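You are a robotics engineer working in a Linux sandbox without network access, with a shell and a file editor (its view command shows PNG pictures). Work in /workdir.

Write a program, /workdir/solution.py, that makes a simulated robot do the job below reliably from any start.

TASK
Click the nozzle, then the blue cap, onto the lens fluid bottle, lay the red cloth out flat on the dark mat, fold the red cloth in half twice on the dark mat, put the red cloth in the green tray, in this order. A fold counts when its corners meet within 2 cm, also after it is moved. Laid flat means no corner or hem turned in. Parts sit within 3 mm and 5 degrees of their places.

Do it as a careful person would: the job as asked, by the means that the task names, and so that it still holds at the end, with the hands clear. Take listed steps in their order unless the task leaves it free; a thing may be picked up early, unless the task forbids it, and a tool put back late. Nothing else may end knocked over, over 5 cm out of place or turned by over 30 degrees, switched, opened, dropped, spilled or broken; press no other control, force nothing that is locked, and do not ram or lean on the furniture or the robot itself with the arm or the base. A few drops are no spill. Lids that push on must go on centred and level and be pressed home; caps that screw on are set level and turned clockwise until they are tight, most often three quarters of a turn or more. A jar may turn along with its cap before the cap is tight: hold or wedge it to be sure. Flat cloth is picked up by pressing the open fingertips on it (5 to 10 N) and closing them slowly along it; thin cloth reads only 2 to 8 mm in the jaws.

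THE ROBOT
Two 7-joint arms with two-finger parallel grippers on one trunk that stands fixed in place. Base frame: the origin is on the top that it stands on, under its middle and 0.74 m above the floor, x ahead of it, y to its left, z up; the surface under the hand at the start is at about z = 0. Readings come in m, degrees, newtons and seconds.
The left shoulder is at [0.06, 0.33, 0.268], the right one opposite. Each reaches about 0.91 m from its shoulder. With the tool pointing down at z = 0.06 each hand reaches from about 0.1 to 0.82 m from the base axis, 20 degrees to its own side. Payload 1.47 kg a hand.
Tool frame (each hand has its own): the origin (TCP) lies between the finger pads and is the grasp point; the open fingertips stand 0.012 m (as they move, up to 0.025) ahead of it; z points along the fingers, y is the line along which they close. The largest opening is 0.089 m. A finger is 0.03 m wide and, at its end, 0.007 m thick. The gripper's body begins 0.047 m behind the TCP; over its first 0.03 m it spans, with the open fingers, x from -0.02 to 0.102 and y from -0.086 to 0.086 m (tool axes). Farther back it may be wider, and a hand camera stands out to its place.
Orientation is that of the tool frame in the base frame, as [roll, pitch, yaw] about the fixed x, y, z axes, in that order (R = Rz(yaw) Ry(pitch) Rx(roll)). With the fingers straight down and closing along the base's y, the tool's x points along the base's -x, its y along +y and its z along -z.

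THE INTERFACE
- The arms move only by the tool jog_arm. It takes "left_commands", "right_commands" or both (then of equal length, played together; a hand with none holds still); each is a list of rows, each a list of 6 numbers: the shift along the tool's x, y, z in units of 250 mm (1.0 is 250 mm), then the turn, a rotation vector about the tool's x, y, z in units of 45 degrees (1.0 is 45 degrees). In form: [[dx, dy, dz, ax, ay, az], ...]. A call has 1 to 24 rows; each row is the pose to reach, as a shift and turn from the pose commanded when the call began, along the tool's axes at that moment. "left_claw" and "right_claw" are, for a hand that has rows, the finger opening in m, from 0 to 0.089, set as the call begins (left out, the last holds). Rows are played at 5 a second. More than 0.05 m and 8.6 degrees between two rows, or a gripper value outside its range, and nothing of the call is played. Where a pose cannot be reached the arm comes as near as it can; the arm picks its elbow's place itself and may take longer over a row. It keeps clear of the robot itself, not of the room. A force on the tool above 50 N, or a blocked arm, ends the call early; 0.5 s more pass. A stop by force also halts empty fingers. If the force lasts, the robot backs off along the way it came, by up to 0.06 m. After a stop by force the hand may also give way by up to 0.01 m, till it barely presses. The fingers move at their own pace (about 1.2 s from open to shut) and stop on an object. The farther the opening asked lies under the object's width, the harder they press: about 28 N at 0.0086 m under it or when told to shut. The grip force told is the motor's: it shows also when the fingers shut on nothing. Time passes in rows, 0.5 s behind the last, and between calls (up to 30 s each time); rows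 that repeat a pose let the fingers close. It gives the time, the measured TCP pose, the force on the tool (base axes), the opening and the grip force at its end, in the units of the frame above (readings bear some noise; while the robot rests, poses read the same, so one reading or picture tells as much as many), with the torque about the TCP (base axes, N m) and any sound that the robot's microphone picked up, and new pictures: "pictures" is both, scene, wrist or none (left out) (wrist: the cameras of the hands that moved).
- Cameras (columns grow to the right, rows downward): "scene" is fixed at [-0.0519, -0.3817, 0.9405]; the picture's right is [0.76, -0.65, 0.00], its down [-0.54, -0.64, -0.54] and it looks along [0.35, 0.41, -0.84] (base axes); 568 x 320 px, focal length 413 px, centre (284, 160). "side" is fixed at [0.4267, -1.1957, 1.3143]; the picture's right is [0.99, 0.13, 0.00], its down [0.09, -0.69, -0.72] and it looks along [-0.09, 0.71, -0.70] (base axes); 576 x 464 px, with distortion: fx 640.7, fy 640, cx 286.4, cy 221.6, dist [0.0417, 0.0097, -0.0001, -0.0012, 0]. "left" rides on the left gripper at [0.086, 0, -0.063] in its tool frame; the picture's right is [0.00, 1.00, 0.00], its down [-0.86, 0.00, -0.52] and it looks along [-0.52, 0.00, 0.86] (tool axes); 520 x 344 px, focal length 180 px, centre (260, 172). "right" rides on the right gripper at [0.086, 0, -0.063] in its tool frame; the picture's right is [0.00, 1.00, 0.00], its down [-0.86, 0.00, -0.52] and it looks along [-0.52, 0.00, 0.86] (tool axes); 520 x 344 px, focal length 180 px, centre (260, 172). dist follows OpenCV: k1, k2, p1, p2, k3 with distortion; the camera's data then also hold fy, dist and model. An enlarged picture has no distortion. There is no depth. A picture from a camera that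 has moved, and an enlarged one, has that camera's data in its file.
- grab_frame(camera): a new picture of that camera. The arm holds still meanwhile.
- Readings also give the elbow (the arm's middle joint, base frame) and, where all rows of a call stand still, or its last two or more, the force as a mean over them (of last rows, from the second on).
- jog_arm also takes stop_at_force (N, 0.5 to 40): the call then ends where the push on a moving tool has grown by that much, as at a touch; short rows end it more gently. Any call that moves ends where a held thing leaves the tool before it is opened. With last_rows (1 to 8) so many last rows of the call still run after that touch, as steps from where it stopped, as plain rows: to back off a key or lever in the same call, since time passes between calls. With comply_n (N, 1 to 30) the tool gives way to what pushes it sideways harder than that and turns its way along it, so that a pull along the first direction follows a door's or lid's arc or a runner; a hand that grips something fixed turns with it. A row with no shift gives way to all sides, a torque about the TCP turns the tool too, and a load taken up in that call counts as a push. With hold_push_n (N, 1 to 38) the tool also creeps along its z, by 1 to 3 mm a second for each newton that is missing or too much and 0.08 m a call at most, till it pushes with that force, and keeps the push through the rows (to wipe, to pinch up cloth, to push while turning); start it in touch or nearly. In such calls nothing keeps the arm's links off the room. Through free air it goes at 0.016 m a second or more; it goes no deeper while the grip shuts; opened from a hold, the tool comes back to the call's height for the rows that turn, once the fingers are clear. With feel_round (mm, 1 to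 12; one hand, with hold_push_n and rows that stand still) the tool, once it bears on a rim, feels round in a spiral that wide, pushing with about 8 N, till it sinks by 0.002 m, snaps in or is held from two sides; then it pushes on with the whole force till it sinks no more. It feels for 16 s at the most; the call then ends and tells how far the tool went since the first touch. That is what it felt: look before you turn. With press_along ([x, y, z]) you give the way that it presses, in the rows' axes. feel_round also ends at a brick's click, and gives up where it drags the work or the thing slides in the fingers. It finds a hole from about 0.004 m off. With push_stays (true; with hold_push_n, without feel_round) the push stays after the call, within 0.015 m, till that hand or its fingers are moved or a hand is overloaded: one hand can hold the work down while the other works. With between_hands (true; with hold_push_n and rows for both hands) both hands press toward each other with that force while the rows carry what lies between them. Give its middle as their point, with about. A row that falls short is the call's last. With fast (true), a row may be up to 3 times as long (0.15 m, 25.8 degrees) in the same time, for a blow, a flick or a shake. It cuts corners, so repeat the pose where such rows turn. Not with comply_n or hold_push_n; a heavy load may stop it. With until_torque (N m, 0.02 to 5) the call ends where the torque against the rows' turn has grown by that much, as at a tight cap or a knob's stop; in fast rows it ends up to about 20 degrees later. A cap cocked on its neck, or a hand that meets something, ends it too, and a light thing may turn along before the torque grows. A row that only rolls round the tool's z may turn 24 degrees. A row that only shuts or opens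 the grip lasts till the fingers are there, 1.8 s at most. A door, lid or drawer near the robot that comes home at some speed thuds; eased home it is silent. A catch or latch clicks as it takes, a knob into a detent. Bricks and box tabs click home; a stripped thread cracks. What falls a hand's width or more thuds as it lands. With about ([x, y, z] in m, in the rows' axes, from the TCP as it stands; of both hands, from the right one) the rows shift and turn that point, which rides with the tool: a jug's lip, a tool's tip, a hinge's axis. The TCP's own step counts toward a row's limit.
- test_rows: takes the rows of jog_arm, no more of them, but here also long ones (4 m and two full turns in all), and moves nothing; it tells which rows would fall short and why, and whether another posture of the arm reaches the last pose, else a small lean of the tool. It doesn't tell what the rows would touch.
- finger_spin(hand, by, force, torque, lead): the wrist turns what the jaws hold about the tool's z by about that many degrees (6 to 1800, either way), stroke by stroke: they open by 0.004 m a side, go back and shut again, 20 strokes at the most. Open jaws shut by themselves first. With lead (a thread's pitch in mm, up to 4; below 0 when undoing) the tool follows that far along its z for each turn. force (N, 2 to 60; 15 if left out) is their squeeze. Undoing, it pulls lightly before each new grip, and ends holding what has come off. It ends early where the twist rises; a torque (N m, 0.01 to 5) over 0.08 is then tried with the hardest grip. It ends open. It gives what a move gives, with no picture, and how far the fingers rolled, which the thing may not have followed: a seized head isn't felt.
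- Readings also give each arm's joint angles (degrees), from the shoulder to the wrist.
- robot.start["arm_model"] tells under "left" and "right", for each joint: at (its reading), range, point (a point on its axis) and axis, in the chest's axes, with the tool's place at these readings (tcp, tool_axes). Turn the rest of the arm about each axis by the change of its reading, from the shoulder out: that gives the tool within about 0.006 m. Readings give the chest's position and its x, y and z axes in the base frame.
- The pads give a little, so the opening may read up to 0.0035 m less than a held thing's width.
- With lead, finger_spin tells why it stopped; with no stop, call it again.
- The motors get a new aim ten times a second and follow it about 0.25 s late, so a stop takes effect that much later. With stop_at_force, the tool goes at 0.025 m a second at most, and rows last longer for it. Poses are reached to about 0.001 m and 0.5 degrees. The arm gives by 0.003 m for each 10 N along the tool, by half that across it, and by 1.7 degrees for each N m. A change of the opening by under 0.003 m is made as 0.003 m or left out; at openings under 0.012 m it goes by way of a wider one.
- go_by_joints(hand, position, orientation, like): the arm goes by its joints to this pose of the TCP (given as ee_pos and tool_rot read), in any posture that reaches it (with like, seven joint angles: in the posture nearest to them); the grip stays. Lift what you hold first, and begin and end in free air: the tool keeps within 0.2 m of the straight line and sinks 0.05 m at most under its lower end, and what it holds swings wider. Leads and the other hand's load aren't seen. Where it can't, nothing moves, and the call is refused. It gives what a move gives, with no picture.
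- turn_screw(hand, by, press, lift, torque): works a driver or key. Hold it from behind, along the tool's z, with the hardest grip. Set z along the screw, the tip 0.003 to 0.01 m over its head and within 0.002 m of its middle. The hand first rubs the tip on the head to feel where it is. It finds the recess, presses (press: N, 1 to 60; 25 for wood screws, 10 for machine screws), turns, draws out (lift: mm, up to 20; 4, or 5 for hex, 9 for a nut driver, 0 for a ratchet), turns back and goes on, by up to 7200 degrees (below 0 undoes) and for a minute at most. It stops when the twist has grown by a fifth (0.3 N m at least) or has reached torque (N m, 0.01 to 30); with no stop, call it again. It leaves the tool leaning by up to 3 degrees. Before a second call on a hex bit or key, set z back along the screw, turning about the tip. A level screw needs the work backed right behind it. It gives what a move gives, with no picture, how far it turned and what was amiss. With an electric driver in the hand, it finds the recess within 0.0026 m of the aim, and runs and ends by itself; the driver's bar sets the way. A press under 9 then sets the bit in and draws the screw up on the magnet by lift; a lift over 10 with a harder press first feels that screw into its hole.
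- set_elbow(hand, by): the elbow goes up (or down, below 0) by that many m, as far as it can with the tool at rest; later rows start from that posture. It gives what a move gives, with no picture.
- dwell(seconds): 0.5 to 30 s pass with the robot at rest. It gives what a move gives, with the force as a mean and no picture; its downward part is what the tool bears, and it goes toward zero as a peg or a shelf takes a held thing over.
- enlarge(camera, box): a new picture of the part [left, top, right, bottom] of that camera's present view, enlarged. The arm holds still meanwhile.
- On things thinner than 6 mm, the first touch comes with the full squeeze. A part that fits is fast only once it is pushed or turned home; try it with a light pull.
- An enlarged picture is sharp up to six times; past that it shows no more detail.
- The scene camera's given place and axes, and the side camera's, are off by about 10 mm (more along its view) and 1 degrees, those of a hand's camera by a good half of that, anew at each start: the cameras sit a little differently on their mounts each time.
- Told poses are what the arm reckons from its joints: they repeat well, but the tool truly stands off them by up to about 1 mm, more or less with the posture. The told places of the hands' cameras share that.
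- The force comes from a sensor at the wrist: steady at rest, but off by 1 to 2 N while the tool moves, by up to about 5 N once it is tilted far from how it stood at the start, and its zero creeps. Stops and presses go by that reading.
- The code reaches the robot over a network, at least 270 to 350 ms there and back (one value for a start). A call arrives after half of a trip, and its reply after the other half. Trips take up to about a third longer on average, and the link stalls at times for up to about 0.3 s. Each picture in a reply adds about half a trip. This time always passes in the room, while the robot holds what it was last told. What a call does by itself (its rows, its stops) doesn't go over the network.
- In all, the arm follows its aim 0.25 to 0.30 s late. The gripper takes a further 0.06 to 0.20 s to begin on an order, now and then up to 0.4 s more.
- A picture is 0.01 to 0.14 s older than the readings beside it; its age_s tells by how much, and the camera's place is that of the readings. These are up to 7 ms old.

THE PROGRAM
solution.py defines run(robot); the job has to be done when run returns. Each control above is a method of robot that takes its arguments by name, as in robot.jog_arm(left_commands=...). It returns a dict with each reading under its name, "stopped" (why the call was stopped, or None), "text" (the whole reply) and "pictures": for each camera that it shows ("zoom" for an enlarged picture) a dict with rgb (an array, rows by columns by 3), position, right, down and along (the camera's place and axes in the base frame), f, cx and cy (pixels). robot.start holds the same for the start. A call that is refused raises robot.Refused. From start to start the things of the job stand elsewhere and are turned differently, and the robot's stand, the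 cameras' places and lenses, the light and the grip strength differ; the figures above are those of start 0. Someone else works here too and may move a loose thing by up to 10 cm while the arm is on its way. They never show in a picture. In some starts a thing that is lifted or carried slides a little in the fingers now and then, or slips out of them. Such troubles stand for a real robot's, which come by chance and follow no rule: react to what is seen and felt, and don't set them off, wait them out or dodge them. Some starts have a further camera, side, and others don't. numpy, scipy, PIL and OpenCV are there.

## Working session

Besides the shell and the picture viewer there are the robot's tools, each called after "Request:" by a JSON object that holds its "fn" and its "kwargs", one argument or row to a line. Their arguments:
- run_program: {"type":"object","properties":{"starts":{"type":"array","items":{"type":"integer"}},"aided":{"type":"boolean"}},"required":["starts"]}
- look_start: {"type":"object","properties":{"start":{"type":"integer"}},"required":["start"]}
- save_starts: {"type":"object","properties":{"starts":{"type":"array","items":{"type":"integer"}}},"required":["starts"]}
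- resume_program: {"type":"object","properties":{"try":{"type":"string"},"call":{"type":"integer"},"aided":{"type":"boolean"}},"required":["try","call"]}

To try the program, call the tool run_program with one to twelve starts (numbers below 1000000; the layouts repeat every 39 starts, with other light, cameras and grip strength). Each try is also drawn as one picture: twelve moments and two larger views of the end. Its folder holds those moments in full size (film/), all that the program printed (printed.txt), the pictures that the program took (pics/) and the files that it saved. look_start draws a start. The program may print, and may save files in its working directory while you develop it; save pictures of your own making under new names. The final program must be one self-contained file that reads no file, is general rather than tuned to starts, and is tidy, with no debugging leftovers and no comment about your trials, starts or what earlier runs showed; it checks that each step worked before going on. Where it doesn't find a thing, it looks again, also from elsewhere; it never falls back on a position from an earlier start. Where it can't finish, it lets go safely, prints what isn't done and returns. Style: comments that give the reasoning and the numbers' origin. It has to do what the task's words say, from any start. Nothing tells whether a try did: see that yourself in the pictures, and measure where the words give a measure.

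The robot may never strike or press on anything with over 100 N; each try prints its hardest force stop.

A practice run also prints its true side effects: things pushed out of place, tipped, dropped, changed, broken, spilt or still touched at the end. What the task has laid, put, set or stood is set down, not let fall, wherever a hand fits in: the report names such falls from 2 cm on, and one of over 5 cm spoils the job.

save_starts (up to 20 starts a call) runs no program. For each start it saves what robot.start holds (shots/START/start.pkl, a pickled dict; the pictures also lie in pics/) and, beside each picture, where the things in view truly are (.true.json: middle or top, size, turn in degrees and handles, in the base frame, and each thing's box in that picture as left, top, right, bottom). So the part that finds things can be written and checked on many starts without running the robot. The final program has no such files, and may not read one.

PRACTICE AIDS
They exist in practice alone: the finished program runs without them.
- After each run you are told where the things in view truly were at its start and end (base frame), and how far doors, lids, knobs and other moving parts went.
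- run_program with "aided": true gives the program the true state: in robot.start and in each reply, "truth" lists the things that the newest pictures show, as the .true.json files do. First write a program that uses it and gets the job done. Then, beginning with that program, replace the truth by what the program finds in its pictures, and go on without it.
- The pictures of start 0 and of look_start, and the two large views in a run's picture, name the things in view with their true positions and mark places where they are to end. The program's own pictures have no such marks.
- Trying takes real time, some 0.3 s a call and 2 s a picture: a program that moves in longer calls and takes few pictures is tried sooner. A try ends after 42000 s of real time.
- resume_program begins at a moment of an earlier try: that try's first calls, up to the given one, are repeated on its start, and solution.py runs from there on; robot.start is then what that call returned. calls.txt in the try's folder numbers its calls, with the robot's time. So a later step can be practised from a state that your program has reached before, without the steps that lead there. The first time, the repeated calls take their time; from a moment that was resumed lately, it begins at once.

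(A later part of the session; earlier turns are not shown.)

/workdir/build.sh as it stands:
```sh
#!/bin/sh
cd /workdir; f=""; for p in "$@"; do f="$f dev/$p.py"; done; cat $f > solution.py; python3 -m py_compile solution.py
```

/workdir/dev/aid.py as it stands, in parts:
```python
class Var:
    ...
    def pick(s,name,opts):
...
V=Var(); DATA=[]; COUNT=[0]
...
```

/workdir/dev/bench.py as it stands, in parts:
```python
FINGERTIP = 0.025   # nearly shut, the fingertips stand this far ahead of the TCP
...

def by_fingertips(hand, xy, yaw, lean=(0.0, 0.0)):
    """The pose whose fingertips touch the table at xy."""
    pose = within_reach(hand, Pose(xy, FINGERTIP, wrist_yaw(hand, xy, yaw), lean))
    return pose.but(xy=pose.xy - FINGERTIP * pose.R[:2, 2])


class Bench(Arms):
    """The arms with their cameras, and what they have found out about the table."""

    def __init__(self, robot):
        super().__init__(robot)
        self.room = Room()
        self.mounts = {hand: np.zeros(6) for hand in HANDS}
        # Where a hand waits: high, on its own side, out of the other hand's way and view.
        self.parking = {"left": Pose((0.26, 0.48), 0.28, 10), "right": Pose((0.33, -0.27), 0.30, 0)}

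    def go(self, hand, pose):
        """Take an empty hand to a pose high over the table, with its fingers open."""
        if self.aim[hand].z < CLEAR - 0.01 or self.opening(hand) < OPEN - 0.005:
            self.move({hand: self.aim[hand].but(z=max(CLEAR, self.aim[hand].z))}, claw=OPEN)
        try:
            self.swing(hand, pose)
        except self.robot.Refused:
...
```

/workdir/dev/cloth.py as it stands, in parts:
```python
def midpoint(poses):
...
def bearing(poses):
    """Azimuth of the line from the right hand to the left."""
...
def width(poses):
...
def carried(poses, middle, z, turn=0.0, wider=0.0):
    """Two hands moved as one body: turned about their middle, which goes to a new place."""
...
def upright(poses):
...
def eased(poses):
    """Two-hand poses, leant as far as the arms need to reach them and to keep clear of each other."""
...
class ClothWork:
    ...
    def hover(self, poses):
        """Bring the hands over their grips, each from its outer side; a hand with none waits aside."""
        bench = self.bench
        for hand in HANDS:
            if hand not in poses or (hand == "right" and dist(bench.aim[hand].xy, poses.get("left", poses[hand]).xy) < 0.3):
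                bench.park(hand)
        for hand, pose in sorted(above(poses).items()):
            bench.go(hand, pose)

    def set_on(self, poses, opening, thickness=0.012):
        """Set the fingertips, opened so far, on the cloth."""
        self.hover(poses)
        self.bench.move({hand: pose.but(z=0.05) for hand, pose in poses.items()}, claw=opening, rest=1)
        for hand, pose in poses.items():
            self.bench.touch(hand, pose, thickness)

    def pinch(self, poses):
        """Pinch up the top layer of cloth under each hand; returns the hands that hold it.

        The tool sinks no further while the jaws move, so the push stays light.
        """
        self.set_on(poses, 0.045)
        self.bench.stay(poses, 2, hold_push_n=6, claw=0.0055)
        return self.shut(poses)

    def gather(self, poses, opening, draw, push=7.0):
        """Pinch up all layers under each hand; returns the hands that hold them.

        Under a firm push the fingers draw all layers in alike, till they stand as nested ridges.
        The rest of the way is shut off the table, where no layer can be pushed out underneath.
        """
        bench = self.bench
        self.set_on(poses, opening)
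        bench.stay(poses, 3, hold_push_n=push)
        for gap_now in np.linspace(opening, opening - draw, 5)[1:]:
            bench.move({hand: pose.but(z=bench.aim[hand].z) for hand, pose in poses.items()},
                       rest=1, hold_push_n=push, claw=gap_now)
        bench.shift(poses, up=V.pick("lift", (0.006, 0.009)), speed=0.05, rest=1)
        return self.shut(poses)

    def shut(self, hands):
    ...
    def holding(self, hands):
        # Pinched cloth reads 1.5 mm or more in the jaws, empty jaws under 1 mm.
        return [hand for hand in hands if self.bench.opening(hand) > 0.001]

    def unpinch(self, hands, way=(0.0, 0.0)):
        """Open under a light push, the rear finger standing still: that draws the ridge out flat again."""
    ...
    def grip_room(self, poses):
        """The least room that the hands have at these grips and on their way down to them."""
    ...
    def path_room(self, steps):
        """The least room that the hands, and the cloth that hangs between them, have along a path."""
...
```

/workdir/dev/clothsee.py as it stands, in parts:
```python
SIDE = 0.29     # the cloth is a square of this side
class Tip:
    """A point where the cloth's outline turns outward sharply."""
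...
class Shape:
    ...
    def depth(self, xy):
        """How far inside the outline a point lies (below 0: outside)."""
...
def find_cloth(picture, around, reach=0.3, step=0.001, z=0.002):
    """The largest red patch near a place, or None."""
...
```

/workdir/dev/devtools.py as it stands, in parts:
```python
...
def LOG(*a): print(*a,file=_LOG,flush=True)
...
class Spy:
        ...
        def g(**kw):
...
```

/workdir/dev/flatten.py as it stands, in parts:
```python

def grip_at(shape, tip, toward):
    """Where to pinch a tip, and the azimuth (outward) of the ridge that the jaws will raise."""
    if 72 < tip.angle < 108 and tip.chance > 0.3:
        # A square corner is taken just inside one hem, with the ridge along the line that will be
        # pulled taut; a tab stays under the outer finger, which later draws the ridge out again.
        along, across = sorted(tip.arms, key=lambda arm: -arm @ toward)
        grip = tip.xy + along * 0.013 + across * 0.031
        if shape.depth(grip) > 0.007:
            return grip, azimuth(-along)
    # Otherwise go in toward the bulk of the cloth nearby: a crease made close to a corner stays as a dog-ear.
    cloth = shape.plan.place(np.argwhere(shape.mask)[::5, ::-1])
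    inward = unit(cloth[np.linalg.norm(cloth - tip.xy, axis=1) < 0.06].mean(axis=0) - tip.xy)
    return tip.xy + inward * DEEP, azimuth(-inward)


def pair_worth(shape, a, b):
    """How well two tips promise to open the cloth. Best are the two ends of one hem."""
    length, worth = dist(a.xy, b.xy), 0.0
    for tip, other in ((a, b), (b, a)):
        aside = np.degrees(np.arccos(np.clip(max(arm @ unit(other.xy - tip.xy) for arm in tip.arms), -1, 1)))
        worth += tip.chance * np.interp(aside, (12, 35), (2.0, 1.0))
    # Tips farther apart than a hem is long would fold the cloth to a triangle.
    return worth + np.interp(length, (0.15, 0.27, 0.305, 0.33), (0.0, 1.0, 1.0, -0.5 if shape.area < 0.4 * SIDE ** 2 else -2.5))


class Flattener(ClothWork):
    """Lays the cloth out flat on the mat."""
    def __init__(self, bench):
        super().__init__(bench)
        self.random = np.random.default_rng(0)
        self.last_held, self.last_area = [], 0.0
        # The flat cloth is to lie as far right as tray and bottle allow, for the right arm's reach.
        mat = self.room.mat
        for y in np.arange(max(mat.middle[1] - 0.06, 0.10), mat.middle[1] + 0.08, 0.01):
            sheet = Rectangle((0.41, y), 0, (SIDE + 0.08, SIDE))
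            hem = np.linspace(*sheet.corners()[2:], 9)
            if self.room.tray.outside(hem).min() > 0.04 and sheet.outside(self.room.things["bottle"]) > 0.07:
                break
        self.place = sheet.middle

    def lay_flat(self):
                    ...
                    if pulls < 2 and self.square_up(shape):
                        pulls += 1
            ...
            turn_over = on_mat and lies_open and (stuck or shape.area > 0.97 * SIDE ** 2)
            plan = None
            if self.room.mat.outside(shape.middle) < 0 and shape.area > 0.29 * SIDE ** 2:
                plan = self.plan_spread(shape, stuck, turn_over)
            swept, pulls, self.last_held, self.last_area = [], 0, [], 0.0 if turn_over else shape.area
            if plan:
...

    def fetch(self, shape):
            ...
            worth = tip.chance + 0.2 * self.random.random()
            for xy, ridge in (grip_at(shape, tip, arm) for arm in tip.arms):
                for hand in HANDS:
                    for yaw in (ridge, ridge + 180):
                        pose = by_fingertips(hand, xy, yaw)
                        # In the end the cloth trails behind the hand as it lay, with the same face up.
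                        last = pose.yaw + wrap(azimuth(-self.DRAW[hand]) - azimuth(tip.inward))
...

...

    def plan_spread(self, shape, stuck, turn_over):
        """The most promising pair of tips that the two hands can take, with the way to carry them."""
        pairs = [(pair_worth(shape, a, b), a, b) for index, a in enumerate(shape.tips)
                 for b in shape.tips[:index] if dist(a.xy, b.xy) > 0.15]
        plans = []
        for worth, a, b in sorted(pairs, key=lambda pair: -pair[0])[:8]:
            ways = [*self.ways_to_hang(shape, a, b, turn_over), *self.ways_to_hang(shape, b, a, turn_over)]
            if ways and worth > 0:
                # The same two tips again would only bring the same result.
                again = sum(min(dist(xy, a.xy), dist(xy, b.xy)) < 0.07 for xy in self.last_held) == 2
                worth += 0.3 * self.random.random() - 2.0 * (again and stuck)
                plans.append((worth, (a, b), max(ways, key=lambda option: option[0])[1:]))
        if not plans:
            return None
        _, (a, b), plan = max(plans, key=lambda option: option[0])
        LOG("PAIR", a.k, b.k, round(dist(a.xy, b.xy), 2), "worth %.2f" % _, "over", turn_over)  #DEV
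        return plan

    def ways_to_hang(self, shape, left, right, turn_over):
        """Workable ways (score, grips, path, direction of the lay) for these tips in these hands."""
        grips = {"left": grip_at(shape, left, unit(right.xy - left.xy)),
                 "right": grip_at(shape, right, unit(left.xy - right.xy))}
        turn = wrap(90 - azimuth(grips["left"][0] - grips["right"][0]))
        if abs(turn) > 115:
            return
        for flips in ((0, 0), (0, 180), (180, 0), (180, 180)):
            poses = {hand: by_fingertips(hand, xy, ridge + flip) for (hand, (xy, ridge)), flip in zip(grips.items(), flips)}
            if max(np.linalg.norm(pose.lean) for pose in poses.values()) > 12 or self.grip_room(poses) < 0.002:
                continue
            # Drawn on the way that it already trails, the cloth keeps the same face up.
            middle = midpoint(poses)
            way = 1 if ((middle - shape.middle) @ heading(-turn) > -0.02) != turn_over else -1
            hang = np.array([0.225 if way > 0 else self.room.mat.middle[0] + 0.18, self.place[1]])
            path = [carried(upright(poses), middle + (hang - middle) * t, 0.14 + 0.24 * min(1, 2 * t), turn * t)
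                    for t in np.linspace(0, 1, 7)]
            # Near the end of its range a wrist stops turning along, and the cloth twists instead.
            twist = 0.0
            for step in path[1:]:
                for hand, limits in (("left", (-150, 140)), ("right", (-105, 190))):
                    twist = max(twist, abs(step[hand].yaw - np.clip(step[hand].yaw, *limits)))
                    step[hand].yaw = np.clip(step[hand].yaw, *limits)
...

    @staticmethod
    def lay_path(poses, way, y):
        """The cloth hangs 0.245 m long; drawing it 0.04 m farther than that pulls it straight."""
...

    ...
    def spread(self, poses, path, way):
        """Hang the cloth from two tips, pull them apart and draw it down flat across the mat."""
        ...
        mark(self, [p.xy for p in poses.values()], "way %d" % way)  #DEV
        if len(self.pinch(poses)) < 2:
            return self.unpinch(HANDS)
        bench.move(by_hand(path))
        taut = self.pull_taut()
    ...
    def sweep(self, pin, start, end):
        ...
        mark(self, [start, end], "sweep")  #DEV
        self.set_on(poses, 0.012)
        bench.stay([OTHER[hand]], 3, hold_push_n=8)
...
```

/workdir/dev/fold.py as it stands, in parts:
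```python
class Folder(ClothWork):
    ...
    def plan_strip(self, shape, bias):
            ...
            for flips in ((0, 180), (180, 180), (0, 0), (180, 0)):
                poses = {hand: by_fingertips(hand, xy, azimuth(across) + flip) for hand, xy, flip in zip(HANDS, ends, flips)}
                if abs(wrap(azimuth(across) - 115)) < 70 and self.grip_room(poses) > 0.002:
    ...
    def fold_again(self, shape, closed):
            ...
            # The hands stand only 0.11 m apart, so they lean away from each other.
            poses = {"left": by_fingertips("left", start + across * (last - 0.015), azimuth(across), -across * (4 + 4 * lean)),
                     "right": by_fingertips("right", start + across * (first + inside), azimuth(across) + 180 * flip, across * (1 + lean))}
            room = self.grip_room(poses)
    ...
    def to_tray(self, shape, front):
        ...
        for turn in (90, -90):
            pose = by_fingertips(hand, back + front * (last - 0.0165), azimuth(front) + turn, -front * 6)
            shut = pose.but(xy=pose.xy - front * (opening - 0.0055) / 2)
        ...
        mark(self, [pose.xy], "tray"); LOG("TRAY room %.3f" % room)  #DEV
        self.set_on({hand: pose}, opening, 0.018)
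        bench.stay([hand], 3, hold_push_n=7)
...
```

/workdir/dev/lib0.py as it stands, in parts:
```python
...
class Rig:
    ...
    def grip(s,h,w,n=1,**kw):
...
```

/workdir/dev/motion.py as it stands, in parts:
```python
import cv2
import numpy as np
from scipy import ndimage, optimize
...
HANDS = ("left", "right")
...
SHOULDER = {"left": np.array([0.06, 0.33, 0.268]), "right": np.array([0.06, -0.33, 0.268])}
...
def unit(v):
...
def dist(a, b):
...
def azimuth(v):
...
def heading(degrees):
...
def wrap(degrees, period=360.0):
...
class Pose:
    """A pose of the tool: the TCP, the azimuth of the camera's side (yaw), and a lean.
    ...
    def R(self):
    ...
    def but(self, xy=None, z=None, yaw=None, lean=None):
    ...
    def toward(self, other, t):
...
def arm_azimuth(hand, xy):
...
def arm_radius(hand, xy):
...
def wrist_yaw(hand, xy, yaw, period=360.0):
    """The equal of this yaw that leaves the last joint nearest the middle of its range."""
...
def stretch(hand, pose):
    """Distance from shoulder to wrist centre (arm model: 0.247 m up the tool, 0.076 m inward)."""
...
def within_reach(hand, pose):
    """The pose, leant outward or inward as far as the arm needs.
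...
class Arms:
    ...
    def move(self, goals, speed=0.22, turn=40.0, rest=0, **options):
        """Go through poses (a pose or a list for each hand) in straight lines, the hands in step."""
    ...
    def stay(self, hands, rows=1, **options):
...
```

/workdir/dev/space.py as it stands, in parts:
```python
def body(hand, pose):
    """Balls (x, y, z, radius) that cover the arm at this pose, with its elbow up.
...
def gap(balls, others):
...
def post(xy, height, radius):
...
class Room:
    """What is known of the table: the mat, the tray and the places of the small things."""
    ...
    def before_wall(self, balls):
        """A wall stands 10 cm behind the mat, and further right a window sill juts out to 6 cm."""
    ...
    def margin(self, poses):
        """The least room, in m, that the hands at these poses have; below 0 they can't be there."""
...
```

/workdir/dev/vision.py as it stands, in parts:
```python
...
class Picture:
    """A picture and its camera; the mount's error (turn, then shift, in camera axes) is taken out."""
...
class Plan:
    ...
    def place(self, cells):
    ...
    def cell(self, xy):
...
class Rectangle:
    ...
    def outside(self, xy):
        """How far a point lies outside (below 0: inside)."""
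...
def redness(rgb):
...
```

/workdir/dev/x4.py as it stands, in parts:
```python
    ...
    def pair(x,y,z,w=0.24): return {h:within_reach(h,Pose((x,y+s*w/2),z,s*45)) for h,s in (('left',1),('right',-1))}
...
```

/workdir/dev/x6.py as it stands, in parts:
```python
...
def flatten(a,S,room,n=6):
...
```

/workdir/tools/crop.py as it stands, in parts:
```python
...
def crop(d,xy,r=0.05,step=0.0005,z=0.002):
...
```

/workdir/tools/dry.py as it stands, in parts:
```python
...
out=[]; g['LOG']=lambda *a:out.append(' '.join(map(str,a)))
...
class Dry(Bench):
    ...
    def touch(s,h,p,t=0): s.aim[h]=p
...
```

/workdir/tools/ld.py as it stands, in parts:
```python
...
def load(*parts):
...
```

View /workdir/views/s.png

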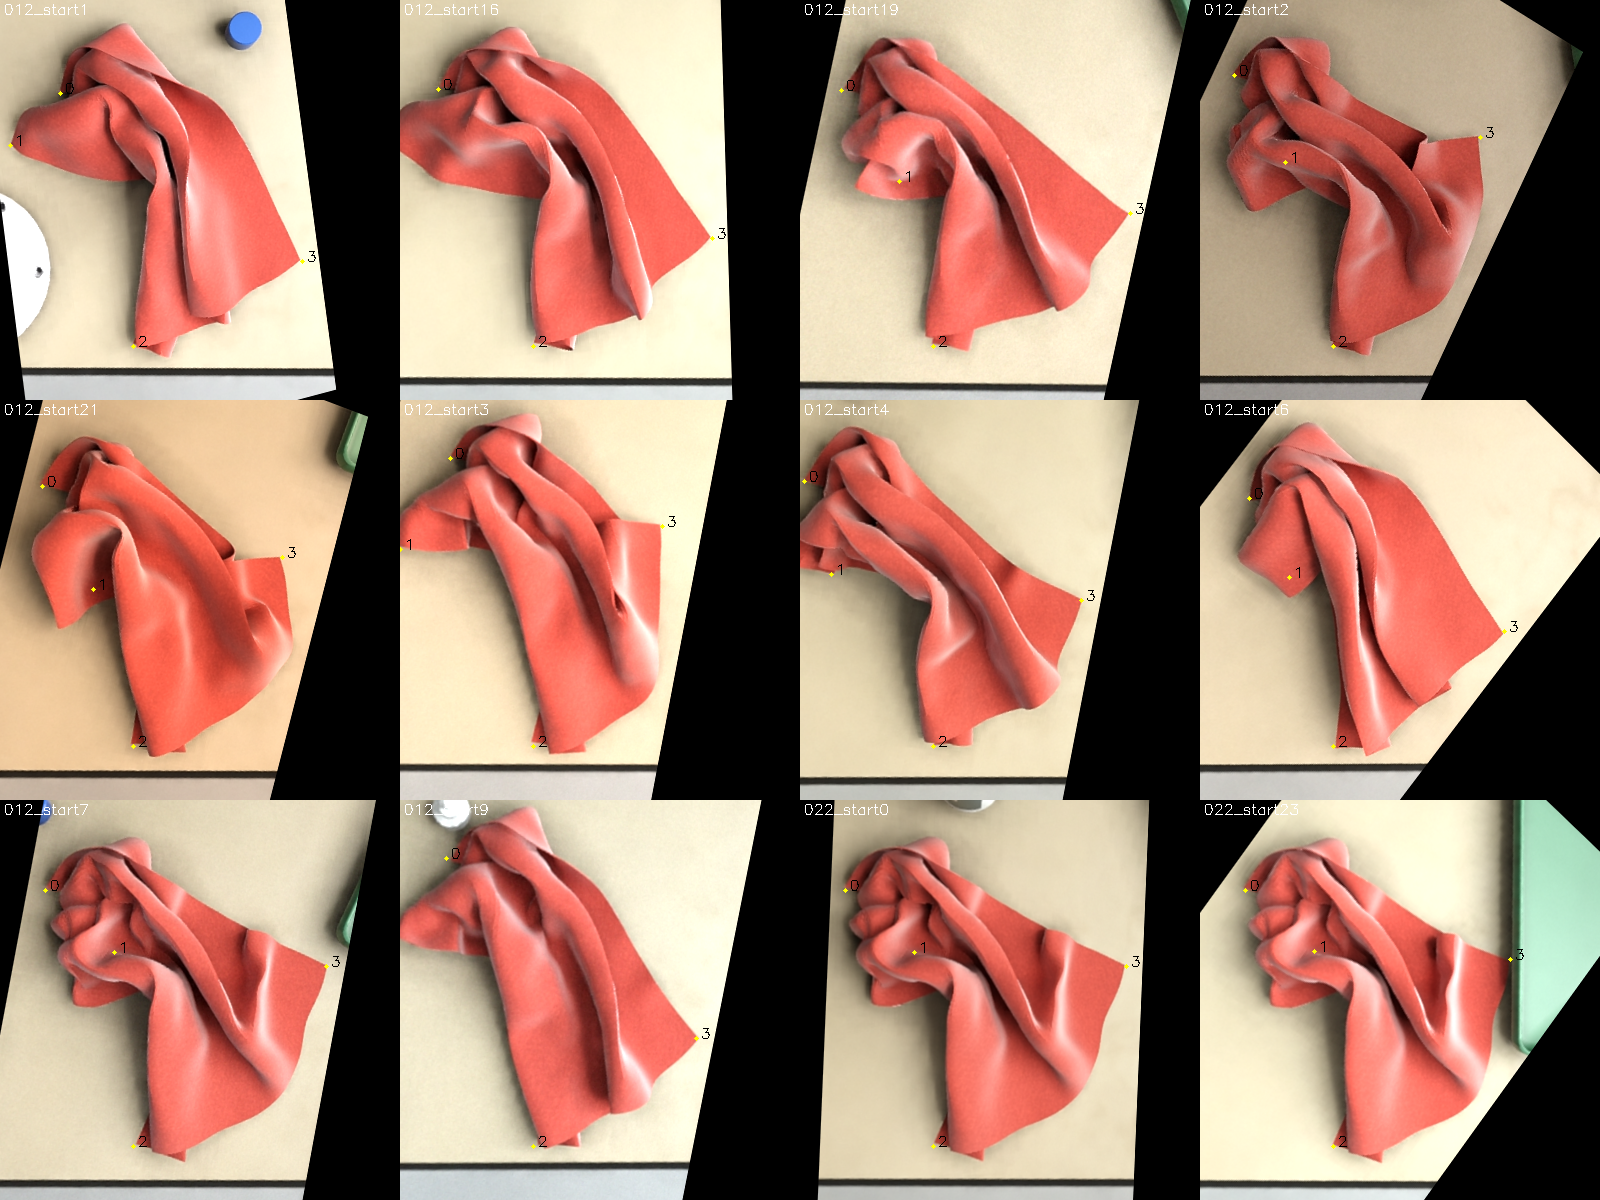

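```bash
cd /workdir
python3 - <<'E'
s=open('dev/bench.py').read()
a=s.index('def by_fingertips'); b=s.index('class Bench')
s=s[:a]+'''def by_fingertips(hand, xy, yaw, lean=(0.0, 0.0)):
    """The pose whose shut fingertips touch the table at xy."""
    pose = within_reach(hand, Pose(xy, FINGERTIP, wrist_yaw(hand, xy, yaw), lean))
    return pose.but(xy=pose.xy - FINGERTIP * pose.R[:2, 2])


def astride(hand, xy, yaw, lean=(0.0, 0.0)):
    """The pose whose open fingertips touch the table to both sides of xy.

    For reach it may only lean along the gap between them, or one finger would stay in the air. It
    then stands on the fingers' rear corners, 15 mm from their middle, so it goes forward for that.
    """
    yaw = wrist_yaw(hand, xy, yaw)
    for more in sorted(range(-39, 40, 3), key=abs):
        pose = Pose(xy + heading(yaw) * np.clip(more / 600, -0.01, 0.01), FINGERTIP, yaw, lean + heading(yaw) * more)
        pose = pose.but(xy=pose.xy - FINGERTIP * pose.R[:2, 2])
        if 0.148 < stretch(hand, pose) < 0.635:
            return pose
    return Pose(xy, FINGERTIP, yaw, lean)


'''+s[b:]
open('dev/bench.py','w').write(s)

s=open('dev/cloth.py').read()
a=s.index('    def set_on'); b=s.index('    def gather')
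s=s[:a]+'''    def set_on(self, poses, opening, thickness=0.012):
        """Set the fingertips, opened so far, on the cloth."""
        self.bench.move({hand: pose.but(z=0.05) for hand, pose in poses.items()}, claw=opening, rest=1)
        for hand, pose in poses.items():
            self.bench.touch(hand, pose, thickness)

    def pinch(self, poses):
        """Pinch up the top layer of cloth under each hand; returns the hands that hold it.

        A light push takes only the top layer. A hand that gets nothing tries once more: wider,
        firmer and a little farther in.
        """
        self.hover(poses)
        empty = poses
        for opening, push, pre in ((0.045, 5, V.pick("pre", (0, 1))), (0.06, 9, 1)):
            self.set_on(empty, opening)
            if pre:
                self.bench.stay(empty, 2, hold_push_n=push)
            self.bench.stay(empty, 2, hold_push_n=push + 1, claw=0.0055)
            held = self.shut(empty)
            empty = {hand: pose.but(xy=pose.xy + 0.007 * unit(self.room.things["cloth"] - pose.xy))
                     for hand, pose in empty.items() if hand not in held}
            if not empty:
                break
        return self.holding(poses)

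'''+s[b:]
s=s.replace('''        bench = self.bench
        self.set_on(poses, opening)
''','''        bench = self.bench
        self.hover(poses)
        self.set_on(poses, opening)
''')
s=s.replace('''        # Pinched cloth reads 1.5 mm or more in the jaws, empty jaws under 1 mm.
        return [hand for hand in hands if self.bench.opening(hand) > 0.001]''','''        # One layer of cloth reads about 1 mm in the jaws.
        return [hand for hand in hands if self.bench.opening(hand) > 0.0006]''')
open('dev/cloth.py','w').write(s)

s=open('dev/fold.py').read()
s=s.replace("poses = {hand: by_fingertips(hand, xy, azimuth(across) + flip)","poses = {hand: astride(hand, xy, azimuth(across) + flip)")
s=s.replace('"left": by_fingertips("left", start','"left": astride("left", start').replace('"right": by_fingertips("right", start','"right": astride("right", start')
s=s.replace("pose = by_fingertips(hand, back + front","pose = astride(hand, back + front")
s=s.replace("        self.set_on({hand: pose}, opening, 0.018)","        self.hover({hand: pose})\n        self.set_on({hand: pose}, opening, 0.018)")
open('dev/fold.py','w').write(s)

s=open('dev/flatten.py').read()
a=s.index('def grip_at'); b=s.index('def pair_worth')
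s=s[:a]+'''def grips_at(shape, tip, toward):
    """Places to pinch a tip, each with the azimuth of the ridge that the jaws will raise; the best first."""
    arms = sorted(tip.arms, key=lambda arm: -arm @ toward)
    if 72 < tip.angle < 108 and tip.chance > 0.3:
        # A square corner is taken just inside one hem, best with the ridge along the line that will be
        # pulled taut; a tab stays under the outer finger, which later draws the ridge out again.
        grips = [(tip.xy + along * 0.013 + across * 0.031, azimuth(-along)) for along, across in (arms, arms[::-1])]
        grips = [grip for grip in grips if shape.depth(grip[0]) > 0.007]
        if grips:
            return grips
    # Otherwise go in toward the bulk of the cloth nearby: a crease made close to a corner stays as a dog-ear.
    cloth = shape.plan.place(np.argwhere(shape.mask)[::5, ::-1])
    inward = unit(cloth[np.linalg.norm(cloth - tip.xy, axis=1) < 0.06].mean(axis=0) - tip.xy)
    if tip.angle > 140:
        return [(tip.xy + inward * 0.031, azimuth(inward) + 90 + turn) for turn in (0, 30, -30)]
    return [(tip.xy + inward * DEEP, azimuth(-inward) + turn) for turn in (0, 35, -35)]


'''+s[b:]
s=s.replace("""            for xy, ridge in (grip_at(shape, tip, arm) for arm in tip.arms):""","""            for xy, ridge in grips_at(shape, tip, tip.arms[0])[:2]:""")
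s=s.replace("pose = by_fingertips(hand, xy, yaw)\n","pose = astride(hand, xy, yaw)\n")
a=s.index('    def plan_spread'); b=s.index('    @staticmethod\n    def lay_path')
s=s[:a]+'''    def plan_spread(self, shape, stuck, turn_over):
        """The most promising pair of tips that the two hands can take, with the way to carry them."""
        pairs = []
        for a, b in itertools.combinations(shape.tips, 2):
            worth = pair_worth(shape, a, b)
            # The same two tips again would only bring the same result.
            again = sum(min(dist(xy, a.xy), dist(xy, b.xy)) < 0.07 for xy in self.last_held) == 2
            missed = sum(min(dist(xy, a.xy), dist(xy, b.xy)) < 0.05 for xy in self.missed)
            if dist(a.xy, b.xy) > 0.12 and worth > 0:
                pairs.append((worth + 0.3 * self.random.random() - 2.0 * (again and stuck) - missed, a, b))
        pairs = first_pairs(self, shape, pairs)  #DEV
        for _, a, b in sorted(pairs, key=lambda pair: -pair[0])[:8]:
            ways = [*self.ways_to_hang(shape, a, b, turn_over), *self.ways_to_hang(shape, b, a, turn_over)]
            if ways:
                LOG("PAIR", a.k, b.k, round(dist(a.xy, b.xy), 2), "worth %.2f" % _, "over", turn_over)  #DEV
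                return max(ways, key=lambda option: option[0])[1:]
        return None

    def stances(self, shape, hand, tip, toward):
        """(cost, pose) for the ways in which a hand can stand on a tip."""
        for rank, (xy, ridge) in enumerate(grips_at(shape, tip, toward)):
            for flip, lean in itertools.product((0, 180), (0, 12)):
                # Hands that stand close have to lean away from each other.
                pose = astride(hand, xy, ridge + flip, heading(ridge) * lean * np.sign(heading(ridge) @ toward))
                if self.grip_room({hand: pose}) > 0.002:
                    yield rank / 200 + flip / 90000 + np.linalg.norm(pose.lean) / 1500, pose

    def ways_to_hang(self, shape, left, right, turn_over):
        """Workable ways (score, grips, path, direction of the lay) for these tips in these hands."""
        line = unit(left.xy - right.xy)
        if abs(wrap(90 - azimuth(line))) > 115:
            return
        stances = itertools.product(self.stances(shape, "left", left, -line), self.stances(shape, "right", right, line))
        grips = ((a + b, dict(zip(HANDS, poses))) for (a, b), poses in
                 sorted((tuple(zip(*pair)) for pair in stances), key=lambda pair: sum(pair[0])))
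        for cost, poses in itertools.islice((grip for grip in grips if self.grip_room(grip[1]) > 0.002), 6):
            # Drawn on the way that it already trails, the cloth keeps the same face up.
            middle, turn = midpoint(poses), wrap(90 - bearing(poses))
            way = 1 if ((middle - shape.middle) @ heading(-turn) > -0.02) != turn_over else -1
            hang = np.array([0.225 if way > 0 else self.room.mat.middle[0] + 0.18, self.place[1]])
            # Off the mat the cloth goes up first, to pass over the bottle.
            shares = np.linspace(0, 1, 7) ** (1 if self.room.mat.outside(shape.middle) < 0 else 2.2)
            path = [carried(upright(poses), middle + (hang - middle) * t, z, turn * t)
                    for t, z in zip(shares, (0.14, 0.25, 0.36, 0.38, 0.38, 0.38, 0.38))]
            # Near the end of its range a wrist stops turning along, and the cloth twists instead.
            twist = 0.0
            for step, share in zip(path, shares):
                for hand, limits in (("left", (-150, 140)), ("right", (-105, 190))):
                    over = step[hand].yaw - np.clip(step[hand].yaw, *limits)
                    step[hand].yaw -= over * min(1, 3 * share)
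                    twist = max(twist, abs(over))
            steps = [poses] + [eased(step) for step in path]
            halfway = [{hand: a[hand].toward(b[hand], 0.5) for hand in HANDS} for a, b in zip(steps, steps[1:])]
            room = min(self.path_room(path), *(self.room.margin(step) + 0.005 for step in halfway))
            if room > 0.002:
                room = min(room, 0.01) + min(self.path_room(self.lay_path(path[-1], way, self.place[1])[-1:]), 0) / 2
                yield room - (abs(turn) + 10 * twist) / 30000 - cost, poses, path, way

'''+s[b:]
s=s.replace("""        if len(self.pinch(poses)) < 2:
            return self.unpinch(HANDS)
""","""        held = self.pinch(poses)
        self.missed = [] if len(held) == 2 else self.missed + [poses[hand].xy for hand in HANDS if hand not in held]
        if len(held) < 2:
            return self.unpinch(HANDS)
""")
s=s.replace("self.last_held, self.last_area = [], 0.0","self.last_held, self.missed, self.last_area = [], [], 0.0")
s=s.replace("""            plan = None
            if self.room.mat.outside(shape.middle) < 0 and shape.area > 0.29 * SIDE ** 2:
                plan = self.plan_spread(shape, stuck, turn_over)
""","""            plan = self.plan_spread(shape, stuck, turn_over)
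""")
s=s.replace("        self.set_on(poses, 0.012)","        self.hover(poses)\n        self.set_on(poses, 0.012)")
open('dev/flatten.py','w').write(s)
s=open('dev/motion.py').read()
s=s.replace("import cv2\n","import itertools\n\nimport cv2\n",1)
open('dev/motion.py','w').write(s)
open('dev/aid2.py','a').write('''FIRST=[None]
def first_pairs(w,sh,pairs):
    if FIRST[0] is None or w.room.mat.outside(sh.middle)<0: return pairs
    a=max(sh.tips,key=lambda t:t.chance-2*dist(t.xy,sh.C[3,:2])); n=len(sh.line)
    A=min(sh.tips,key=lambda t:dist(t.xy,sh.C[2,:2]+(0.012,0)))
    B=max([t for t in sh.tips if (t.index-a.index)%n<150] ,key=lambda t:t.xy[1])
    def hem(L):
        k=next((k for k in range(140) if dist(sh.line[(a.index+k)%n],a.xy)>L),100); t=Tip(sh,(a.index+k)%n); t.k='h'; t.angle=180; return t
    o={'A':[A],'B':[B],'C':[hem(L) for L in (0.17,0.15,0.19)]}
    order=[FIRST[0]]+[k for k in 'CAB' if k!=FIRST[0]]; out=[]
    for k in order:
        for t in o[k]:
            if t is not a: t.k=k; out.append((9-len(out),a,t))
    return out
''')
E
./build.sh motion vision space clothsee bench cloth flatten fold devtools aid aid2 r8 && cat > /tmp/t3.py <<'E'
import sys; sys.argv=['x']
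exec(open('/workdir/tools/dry.py').read().split("if __name__")[0])
seen=set()
for f in sorted(glob.glob('/workdir/runs/033*/data.pkl')+glob.glob('/workdir/runs/02[23]*/data.pkl')+glob.glob('/workdir/runs/012*/data.pkl')):
    st=int(f.split('start')[1].split('/')[0])%39
    if st in seen: continue
    seen.add(st); d=pickle.load(open(f,'rb'))[0]; C=np.array(d['truth']['own_corners'])
    sh=find_cloth(Picture(d['pic'],d['mount']),C[:,:2].mean(0),0.26); sh.C=C; row=[]
    for t in sh.tips: t.k=None
    for v in 'ABC':
        g['FIRST'][0]=v; b=Dry(st); b.room.things['cloth']=sh.middle; fl=Flattener(b); out.clear(); t0=time.time(); plan=fl.plan_spread(sh,False,False)
        if plan: 
            r=out[-1].split()[2]; tt=time.time()-t0; fl.spread(*plan); row.append('%s w%.2f lean %.0f/%.0f way%d (%d) %.1fs'%(r,width(plan[0]),*[np.linalg.norm(p.lean) for p in plan[0].values()],plan[2],b.worst*1000,tt) if r==v else '-')
        else: row.append('none')
    print(st,' | '.join(row))
E
timeout 550 python3 /tmp/t3.py
```

```text
1 - | B w0.18 lean 0/0 way1 (10) 0.1s | C w0.13 lean 0/12 way1 (2) 0.3s
16 A w0.11 lean 12/3 way1 (12) 0.2s | B w0.18 lean 0/0 way1 (5) 0.1s | C w0.15 lean 0/0 way1 (2) 0.2s
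19 A w0.10 lean 9/0 way1 (8) 0.2s | B w0.18 lean 0/0 way1 (-1) 0.2s | C w0.16 lean 0/12 way1 (8) 0.2s
2 none | none | none
21 - | B w0.16 lean 12/0 way1 (9) 0.2s | C w0.17 lean 0/12 way1 (1) 0.2s
3 A w0.12 lean 6/0 way1 (4) 0.2s | - | -
4 A w0.10 lean 12/12 way1 (8) 0.2s | B w0.19 lean 0/0 way1 (5) 0.2s | C w0.17 lean 12/0 way1 (10) 0.2s
6 - | - | C w0.16 lean 12/12 way1 (-6) 0.2s
7 none | none | none
9 A w0.09 lean 27/0 way1 (8) 0.2s | B w0.17 lean 0/0 way1 (4) 0.2s | C w0.16 lean 0/12 way1 (-1) 0.2s
0 none | none | none
13 A w0.14 lean 0/9 way1 (3) 0.1s | B w0.18 lean 0/0 way1 (13) 0.1s | C w0.16 lean 0/0 way1 (2) 0.2s
22 A w0.10 lean 0/12 way1 (4) 0.2s | B w0.17 lean 0/0 way1 (-10) 0.2s | C w0.16 lean 0/12 way1 (-10) 0.2s
23 A w0.12 lean 27/0 way1 (7) 0.2s | - | -
26 A w0.14 lean 0/0 way1 (7) 0.1s | B w0.18 lean 0/0 way1 (2) 0.2s | C w0.16 lean 12/0 way1 (7) 0.2s
30 A w0.19 lean 0/0 way1 (9) 0.2s | - | -
5 A w0.09 lean 0/9 way1 (3) 0.2s | B w0.17 lean 0/0 way1 (5) 0.1s | -
8 A w0.14 lean 0/0 way1 (12) 0.1s | B w0.16 lean 12/0 way1 (9) 0.2s | C w0.16 lean 12/0 way1 (5) 0.2s
10 A w0.12 lean 0/27 way1 (1) 0.2s | B w0.17 lean 0/0 way1 (3) 0.1s | C w0.17 lean 12/0 way1 (4) 0.2s
11 A w0.14 lean 0/0 way1 (0) 0.2s | B w0.16 lean 0/12 way1 (9) 0.2s | C w0.16 lean 12/0 way1 (3) 0.2s
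12 none | none | none
14 none | none | none
15 A w0.13 lean 9/0 way1 (7) 0.1s | - | -
```

```bash
cd /workdir && cat > /tmp/t4.py <<'E'
import sys; sys.argv=['x']
exec(open('/workdir/tools/dry.py').read().split("if __name__")[0])
def why(r,poses):
    balls={h:body(h,p) for h,p in poses.items()}; o={}
    if len(balls)==2: o['arms']=gap(*balls.values())
    for h,p in poses.items():
        own=balls[h]; k=h[0]
        o[k+'far']=0.645-stretch(h,p); o[k+'near']=stretch(h,p)-0.138; o[k+'rad']=arm_radius(h,p.xy)-0.15; o[k+'J7']=(168-abs(p.yaw-arm_azimuth(h,p.xy)))/1000; o[k+'wall']=r.before_wall(own)
        o[k+'post']=gap(own[:9],np.vstack([post((0,0),0.6,0.035),post(SHOULDER[h],0.27,0.065)])); o[k+'bottle']=gap(own,post(r.things['bottle'],0.08,0.026))-0.01
        if p.z<0.055: o[k+'tray']=abs(r.tray.outside(p.xy))-0.025
    k=min(o,key=o.get); return k,o[k]
for run in ('033_start0','012_start2','033_start7','033_start12','033_start14','033_start6'):
    st=int(run.split('start')[1]); d=pickle.load(open(f'/workdir/runs/{run}/data.pkl','rb'))[0]; C=np.array(d['truth']['own_corners'])
    sh=find_cloth(Picture(d['pic'],d['mount']),C[:,:2].mean(0),0.26); sh.C=C
    for t in sh.tips: t.k=None
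    g['FIRST'][0]='A'; b=Dry(st); fl=Flattener(b); P=first_pairs(fl,sh,[])
    for _,a,t in P[:2]+P[-1:]:
        cnt=collections.Counter(); om=Room.margin
        def m(self,poses):
            k,v=why(self,poses)
            if v<0.002: cnt[(len(poses),k,round(next(iter(poses.values())).z,1))]+=1
            return v
        Room.margin=m; w=[*fl.ways_to_hang(sh,a,t,False),*fl.ways_to_hang(sh,t,a,False)]; Room.margin=om
        print(st,t.k,len(w),'a',a.xy.round(3),round(a.angle),round(a.chance,2),dict(cnt))
E
python3 /tmp/t4.py
```

```text
0 A 0 a [ 0.321 -0.187] 93 0.43 {(1, 'lbottle', np.float64(0.0)): 5, (2, 'arms', np.float64(0.0)): 11, (2, 'rnear', np.float64(0.1)): 1, (2, 'arms', np.float64(0.2)): 2, (2, 'arms', np.float64(0.4)): 3, (2, 'arms', np.float64(0.1)): 1, (2, 'arms', np.float64(0.3)): 1}
0 C 0 a [ 0.321 -0.187] 93 0.43 {(1, 'lbottle', np.float64(0.0)): 10, (1, 'rbottle', np.float64(0.0)): 10, (1, 'rJ7', np.float64(0.0)): 2, (1, 'rJ7', np.float64(0.2)): 2, (2, 'arms', np.float64(0.0)): 40}
0 B 0 a [ 0.321 -0.187] 93 0.43 {(1, 'lbottle', np.float64(0.0)): 9, (1, 'rbottle', np.float64(0.0)): 1, (2, 'arms', np.float64(0.0)): 21}
2 A 0 a [ 0.38  -0.323] 88 0.83 {(1, 'lfar', np.float64(0.0)): 4, (2, 'lJ7', np.float64(0.4)): 33, (2, 'arms', np.float64(0.0)): 12, (2, 'rJ7', np.float64(0.4)): 1}
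2 C 0 a [ 0.38  -0.323] 88 0.83 {(1, 'rJ7', np.float64(0.0)): 2, (1, 'rJ7', np.float64(0.2)): 2, (2, 'arms', np.float64(0.0)): 62, (2, 'arms', np.float64(0.2)): 27}
2 B 0 a [ 0.38  -0.323] 88 0.83 {(1, 'lfar', np.float64(0.0)): 4, (1, 'rbottle', np.float64(0.0)): 2, (2, 'arms', np.float64(0.0)): 70, (2, 'rnear', np.float64(0.1)): 12, (2, 'arms', np.float64(0.2)): 29, (2, 'lJ7', np.float64(0.4)): 22, (2, 'rnear', np.float64(0.2)): 2, (2, 'lJ7', np.float64(0.3)): 2, (2, 'arms', np.float64(0.4)): 35, (2, 'arms', np.float64(0.3)): 7, (1, 'lJ7', np.float64(0.0)): 2, (1, 'lJ7', np.float64(0.2)): 2, (1, 'lbottle', np.float64(0.0)): 1, (1, 'rJ7', np.float64(0.0)): 2, (1, 'rJ7', np.float64(0.2)): 2, (2, 'arms', np.float64(0.1)): 12}
7 A 3 a [ 0.266 -0.233] 89 0.48 {(1, 'rJ7', np.float64(0.0)): 2, (1, 'rJ7', np.float64(0.2)): 2, (2, 'arms', np.float64(0.0)): 9, (2, 'rnear', np.float64(0.1)): 6, (2, 'rnear', np.float64(0.2)): 1, (2, 'arms', np.float64(0.2)): 2, (2, 'arms', np.float64(0.4)): 5, (2, 'arms', np.float64(0.3)): 1}
7 C 0 a [ 0.266 -0.233] 89 0.48 {(2, 'arms', np.float64(0.0)): 144}
7 B 0 a [ 0.266 -0.233] 89 0.48 {(1, 'lbottle', np.float64(0.0)): 1, (1, 'lJ7', np.float64(0.0)): 2, (1, 'lJ7', np.float64(0.2)): 2, (1, 'rJ7', np.float64(0.0)): 2, (2, 'arms', np.float64(0.0)): 90}
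12 A 0 a [ 0.369 -0.238] 95 0.56 {(1, 'ltray', np.float64(0.0)): 4}
12 C 0 a [ 0.369 -0.238] 95 0.56 {(1, 'ltray', np.float64(0.0)): 4, (1, 'lJ7', np.float64(0.0)): 2, (1, 'lJ7', np.float64(0.2)): 2, (1, 'rtray', np.float64(0.0)): 4}
12 B 0 a [ 0.369 -0.238] 95 0.56 {(1, 'ltray', np.float64(0.0)): 4, (1, 'rJ7', np.float64(0.0)): 2, (1, 'rJ7', np.float64(0.2)): 2, (1, 'rtray', np.float64(0.0)): 4}
14 A 0 a [ 0.314 -0.233] 87 0.45 {(1, 'lbottle', np.float64(0.0)): 9, (1, 'rJ7', np.float64(0.0)): 2, (1, 'rJ7', np.float64(0.2)): 2, (2, 'arms', np.float64(0.0)): 6}
14 C 0 a [ 0.314 -0.233] 87 0.45 {(1, 'lbottle', np.float64(0.0)): 9, (1, 'rbottle', np.float64(0.0)): 2, (2, 'arms', np.float64(0.0)): 30}
14 B 0 a [ 0.314 -0.233] 87 0.45 {(1, 'lbottle', np.float64(0.0)): 9, (1, 'rbottle', np.float64(0.0)): 6, (1, 'rJ7', np.float64(0.0)): 2, (1, 'rJ7', np.float64(0.2)): 2, (2, 'arms', np.float64(0.0)): 12}
6 A 0 a [ 0.395 -0.459] 94 0.85 {(1, 'lfar', np.float64(0.0)): 8}
6 C 0 a [ 0.395 -0.459] 94 0.85 {(2, 'arms', np.float64(0.0)): 36, (2, 'arms', np.float64(0.2)): 12, (2, 'arms', np.float64(0.1)): 10, (2, 'arms', np.float64(0.4)): 18, (2, 'arms', np.float64(0.3)): 4}
6 B 0 a [ 0.395 -0.459] 94 0.85 {(2, 'arms', np.float64(0.0)): 12, (2, 'arms', np.float64(0.2)): 3, (2, 'arms', np.float64(0.1)): 12}
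```

```bash
cd /workdir && python3 - <<'E'
s=open('dev/flatten.py').read()
s=s.replace("""                    over = step[hand].yaw - np.clip(step[hand].yaw, *limits)
                    step[hand].yaw -= over * min(1, 3 * share)
                    twist = max(twist, abs(over))
""","""                    free, middle_yaw = step[hand].yaw, arm_azimuth(hand, step[hand].xy)
                    yaw = free + (np.clip(free, *limits) - free) * min(1, 3 * share)
                    step[hand].yaw = np.clip(yaw, middle_yaw - 163, middle_yaw + 163)
                    twist = max(twist, abs(step[hand].yaw - free))
""")
open('dev/flatten.py','w').write(s)
s=open('dev/aid2.py').read()
s=s.replace("a=max(sh.tips,key=lambda t:t.chance-2*dist(t.xy,sh.C[3,:2]))","a=min(sh.tips,key=lambda t:dist(t.xy,sh.C[3,:2])); LOG('C3',round(a.angle),round(a.chance,2)); a.chance=max(a.chance,0.5)")
open('dev/aid2.py','w').write(s)
E
./build.sh motion vision space clothsee bench cloth flatten fold devtools aid aid2 r8; sed -i "s/print(st,' | '.join(row))/print(st,out[0],' | '.join(row))/; s/r=out\[-1\]/r=out[1]/" /tmp/t3.py; timeout 550 python3 /tmp/t3.py
```

```text
1 C3 99 0.8 - | B w0.19 lean 0/6 way1 (5) 0.1s | C w0.14 lean 0/6 way1 (5) 0.2s
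16 C3 93 0.86 A w0.11 lean 12/3 way1 (12) 0.2s | B w0.20 lean 0/0 way1 (5) 0.1s | C w0.15 lean 0/0 way1 (3) 0.2s
19 C3 92 0.85 A w0.10 lean 9/0 way1 (8) 0.2s | B w0.18 lean 0/0 way1 (-1) 0.2s | C w0.16 lean 0/12 way1 (8) 0.2s
2 C3 88 0.83 A w0.11 lean 9/0 way1 (3) 0.2s | - | -
21 C3 95 0.67 - | B w0.16 lean 12/0 way1 (9) 0.2s | C w0.17 lean 0/12 way1 (1) 0.2s
3 C3 94 0.62 A w0.12 lean 6/0 way1 (4) 0.2s | - | -
4 C3 94 0.85 A w0.10 lean 12/12 way1 (8) 0.3s | B w0.19 lean 0/0 way1 (5) 0.2s | C w0.17 lean 12/0 way1 (10) 0.2s
6 C3 94 0.86 - | - | C w0.16 lean 12/12 way1 (-6) 0.3s
7 C3 104 0.5 A w0.14 lean 0/6 way1 (7) 0.1s | - | -
9 C3 94 0.84 A w0.09 lean 27/0 way1 (8) 0.3s | B w0.17 lean 0/0 way1 (4) 0.2s | C w0.16 lean 0/12 way1 (-1) 0.2s
0 C3 106 0.5 - | - | C w0.14 lean 12/0 way-1 (6) 0.2s
13 C3 95 0.82 A w0.14 lean 0/9 way1 (3) 0.1s | B w0.18 lean 0/0 way1 (13) 0.1s | C w0.16 lean 0/0 way1 (2) 0.2s
22 C3 93 0.85 A w0.10 lean 0/12 way1 (4) 0.2s | B w0.18 lean 12/0 way1 (4) 0.2s | C w0.16 lean 0/12 way1 (-10) 0.2s
23 C3 112 0.5 A w0.12 lean 27/0 way1 (7) 0.2s | - | -
26 C3 94 0.83 A w0.14 lean 0/0 way1 (7) 0.1s | B w0.18 lean 0/0 way1 (2) 0.2s | C w0.16 lean 12/0 way1 (7) 0.2s
30 C3 71 0.5 A w0.12 lean 0/12 way-1 (5) 0.2s | - | -
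5 C3 94 0.84 A w0.09 lean 0/9 way1 (4) 0.2s | B w0.19 lean 0/0 way1 (5) 0.1s | C w0.16 lean 0/12 way1 (-2) 0.2s
8 C3 94 0.84 A w0.14 lean 0/0 way1 (12) 0.1s | B w0.16 lean 12/0 way1 (9) 0.2s | C w0.16 lean 12/0 way1 (5) 0.2s
10 C3 93 0.86 A w0.12 lean 0/27 way1 (1) 0.2s | B w0.17 lean 0/0 way1 (5) 0.1s | C w0.17 lean 12/0 way1 (5) 0.2s
11 C3 95 0.85 A w0.14 lean 0/0 way1 (0) 0.1s | B w0.16 lean 0/12 way1 (9) 0.2s | C w0.16 lean 12/0 way1 (3) 0.2s
12 C3 95 0.56 none | none | none
14 C3 105 0.5 none | none | none
15 C3 95 0.81 A w0.13 lean 9/0 way1 (7) 0.1s | - | -
```

```bash
cd /workdir && python3 - <<'E'
import sys,glob,pickle; sys.argv=['x']
exec(open('tools/crop.py').read().split("if __name__")[0])
ims=[]
for run in ('033_start0','033_start7','033_start14','022_start23','033_start12','033_start13','033_start11','033_start15'):
    d=pickle.load(open(f'runs/{run}/data.pkl','rb'))[0]; C=np.array(d['truth']['own_corners'])
    sh=find_cloth(Picture(d['pic'],d['mount']),C[:,:2].mean(0),0.26); pl=sh.plan
    x,y=pl.cell(C[3,:2]).astype(int); im=np.clip(pl.rgb[y-50:y+50,x-70:x+30],0,255).astype(np.uint8)[:,:,::-1]; im=cv2.resize(im,None,fx=4,fy=4,interpolation=cv2.INTER_CUBIC)
    for q in sh.line: u,v=((pl.cell(q)-(x-70,y-50)+0.5)*4).astype(int); cv2.circle(im,(u,v),1,(255,0,0),-1)
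    im=np.ascontiguousarray(im[::-1]); red=redness(pl.rgb); cv2.putText(im,run+' table %.2f cloth %.2f'%(np.median(red[pl.seen&~sh.mask]),np.median(red[sh.mask])),(3,14),0,0.5,(0,0,0),1); ims.append(im)
cv2.imwrite('views/s.png',np.vstack([np.hstack(ims[i:i+4]) for i in range(0,len(ims),4)]))
E
```

```text
(no output)
```

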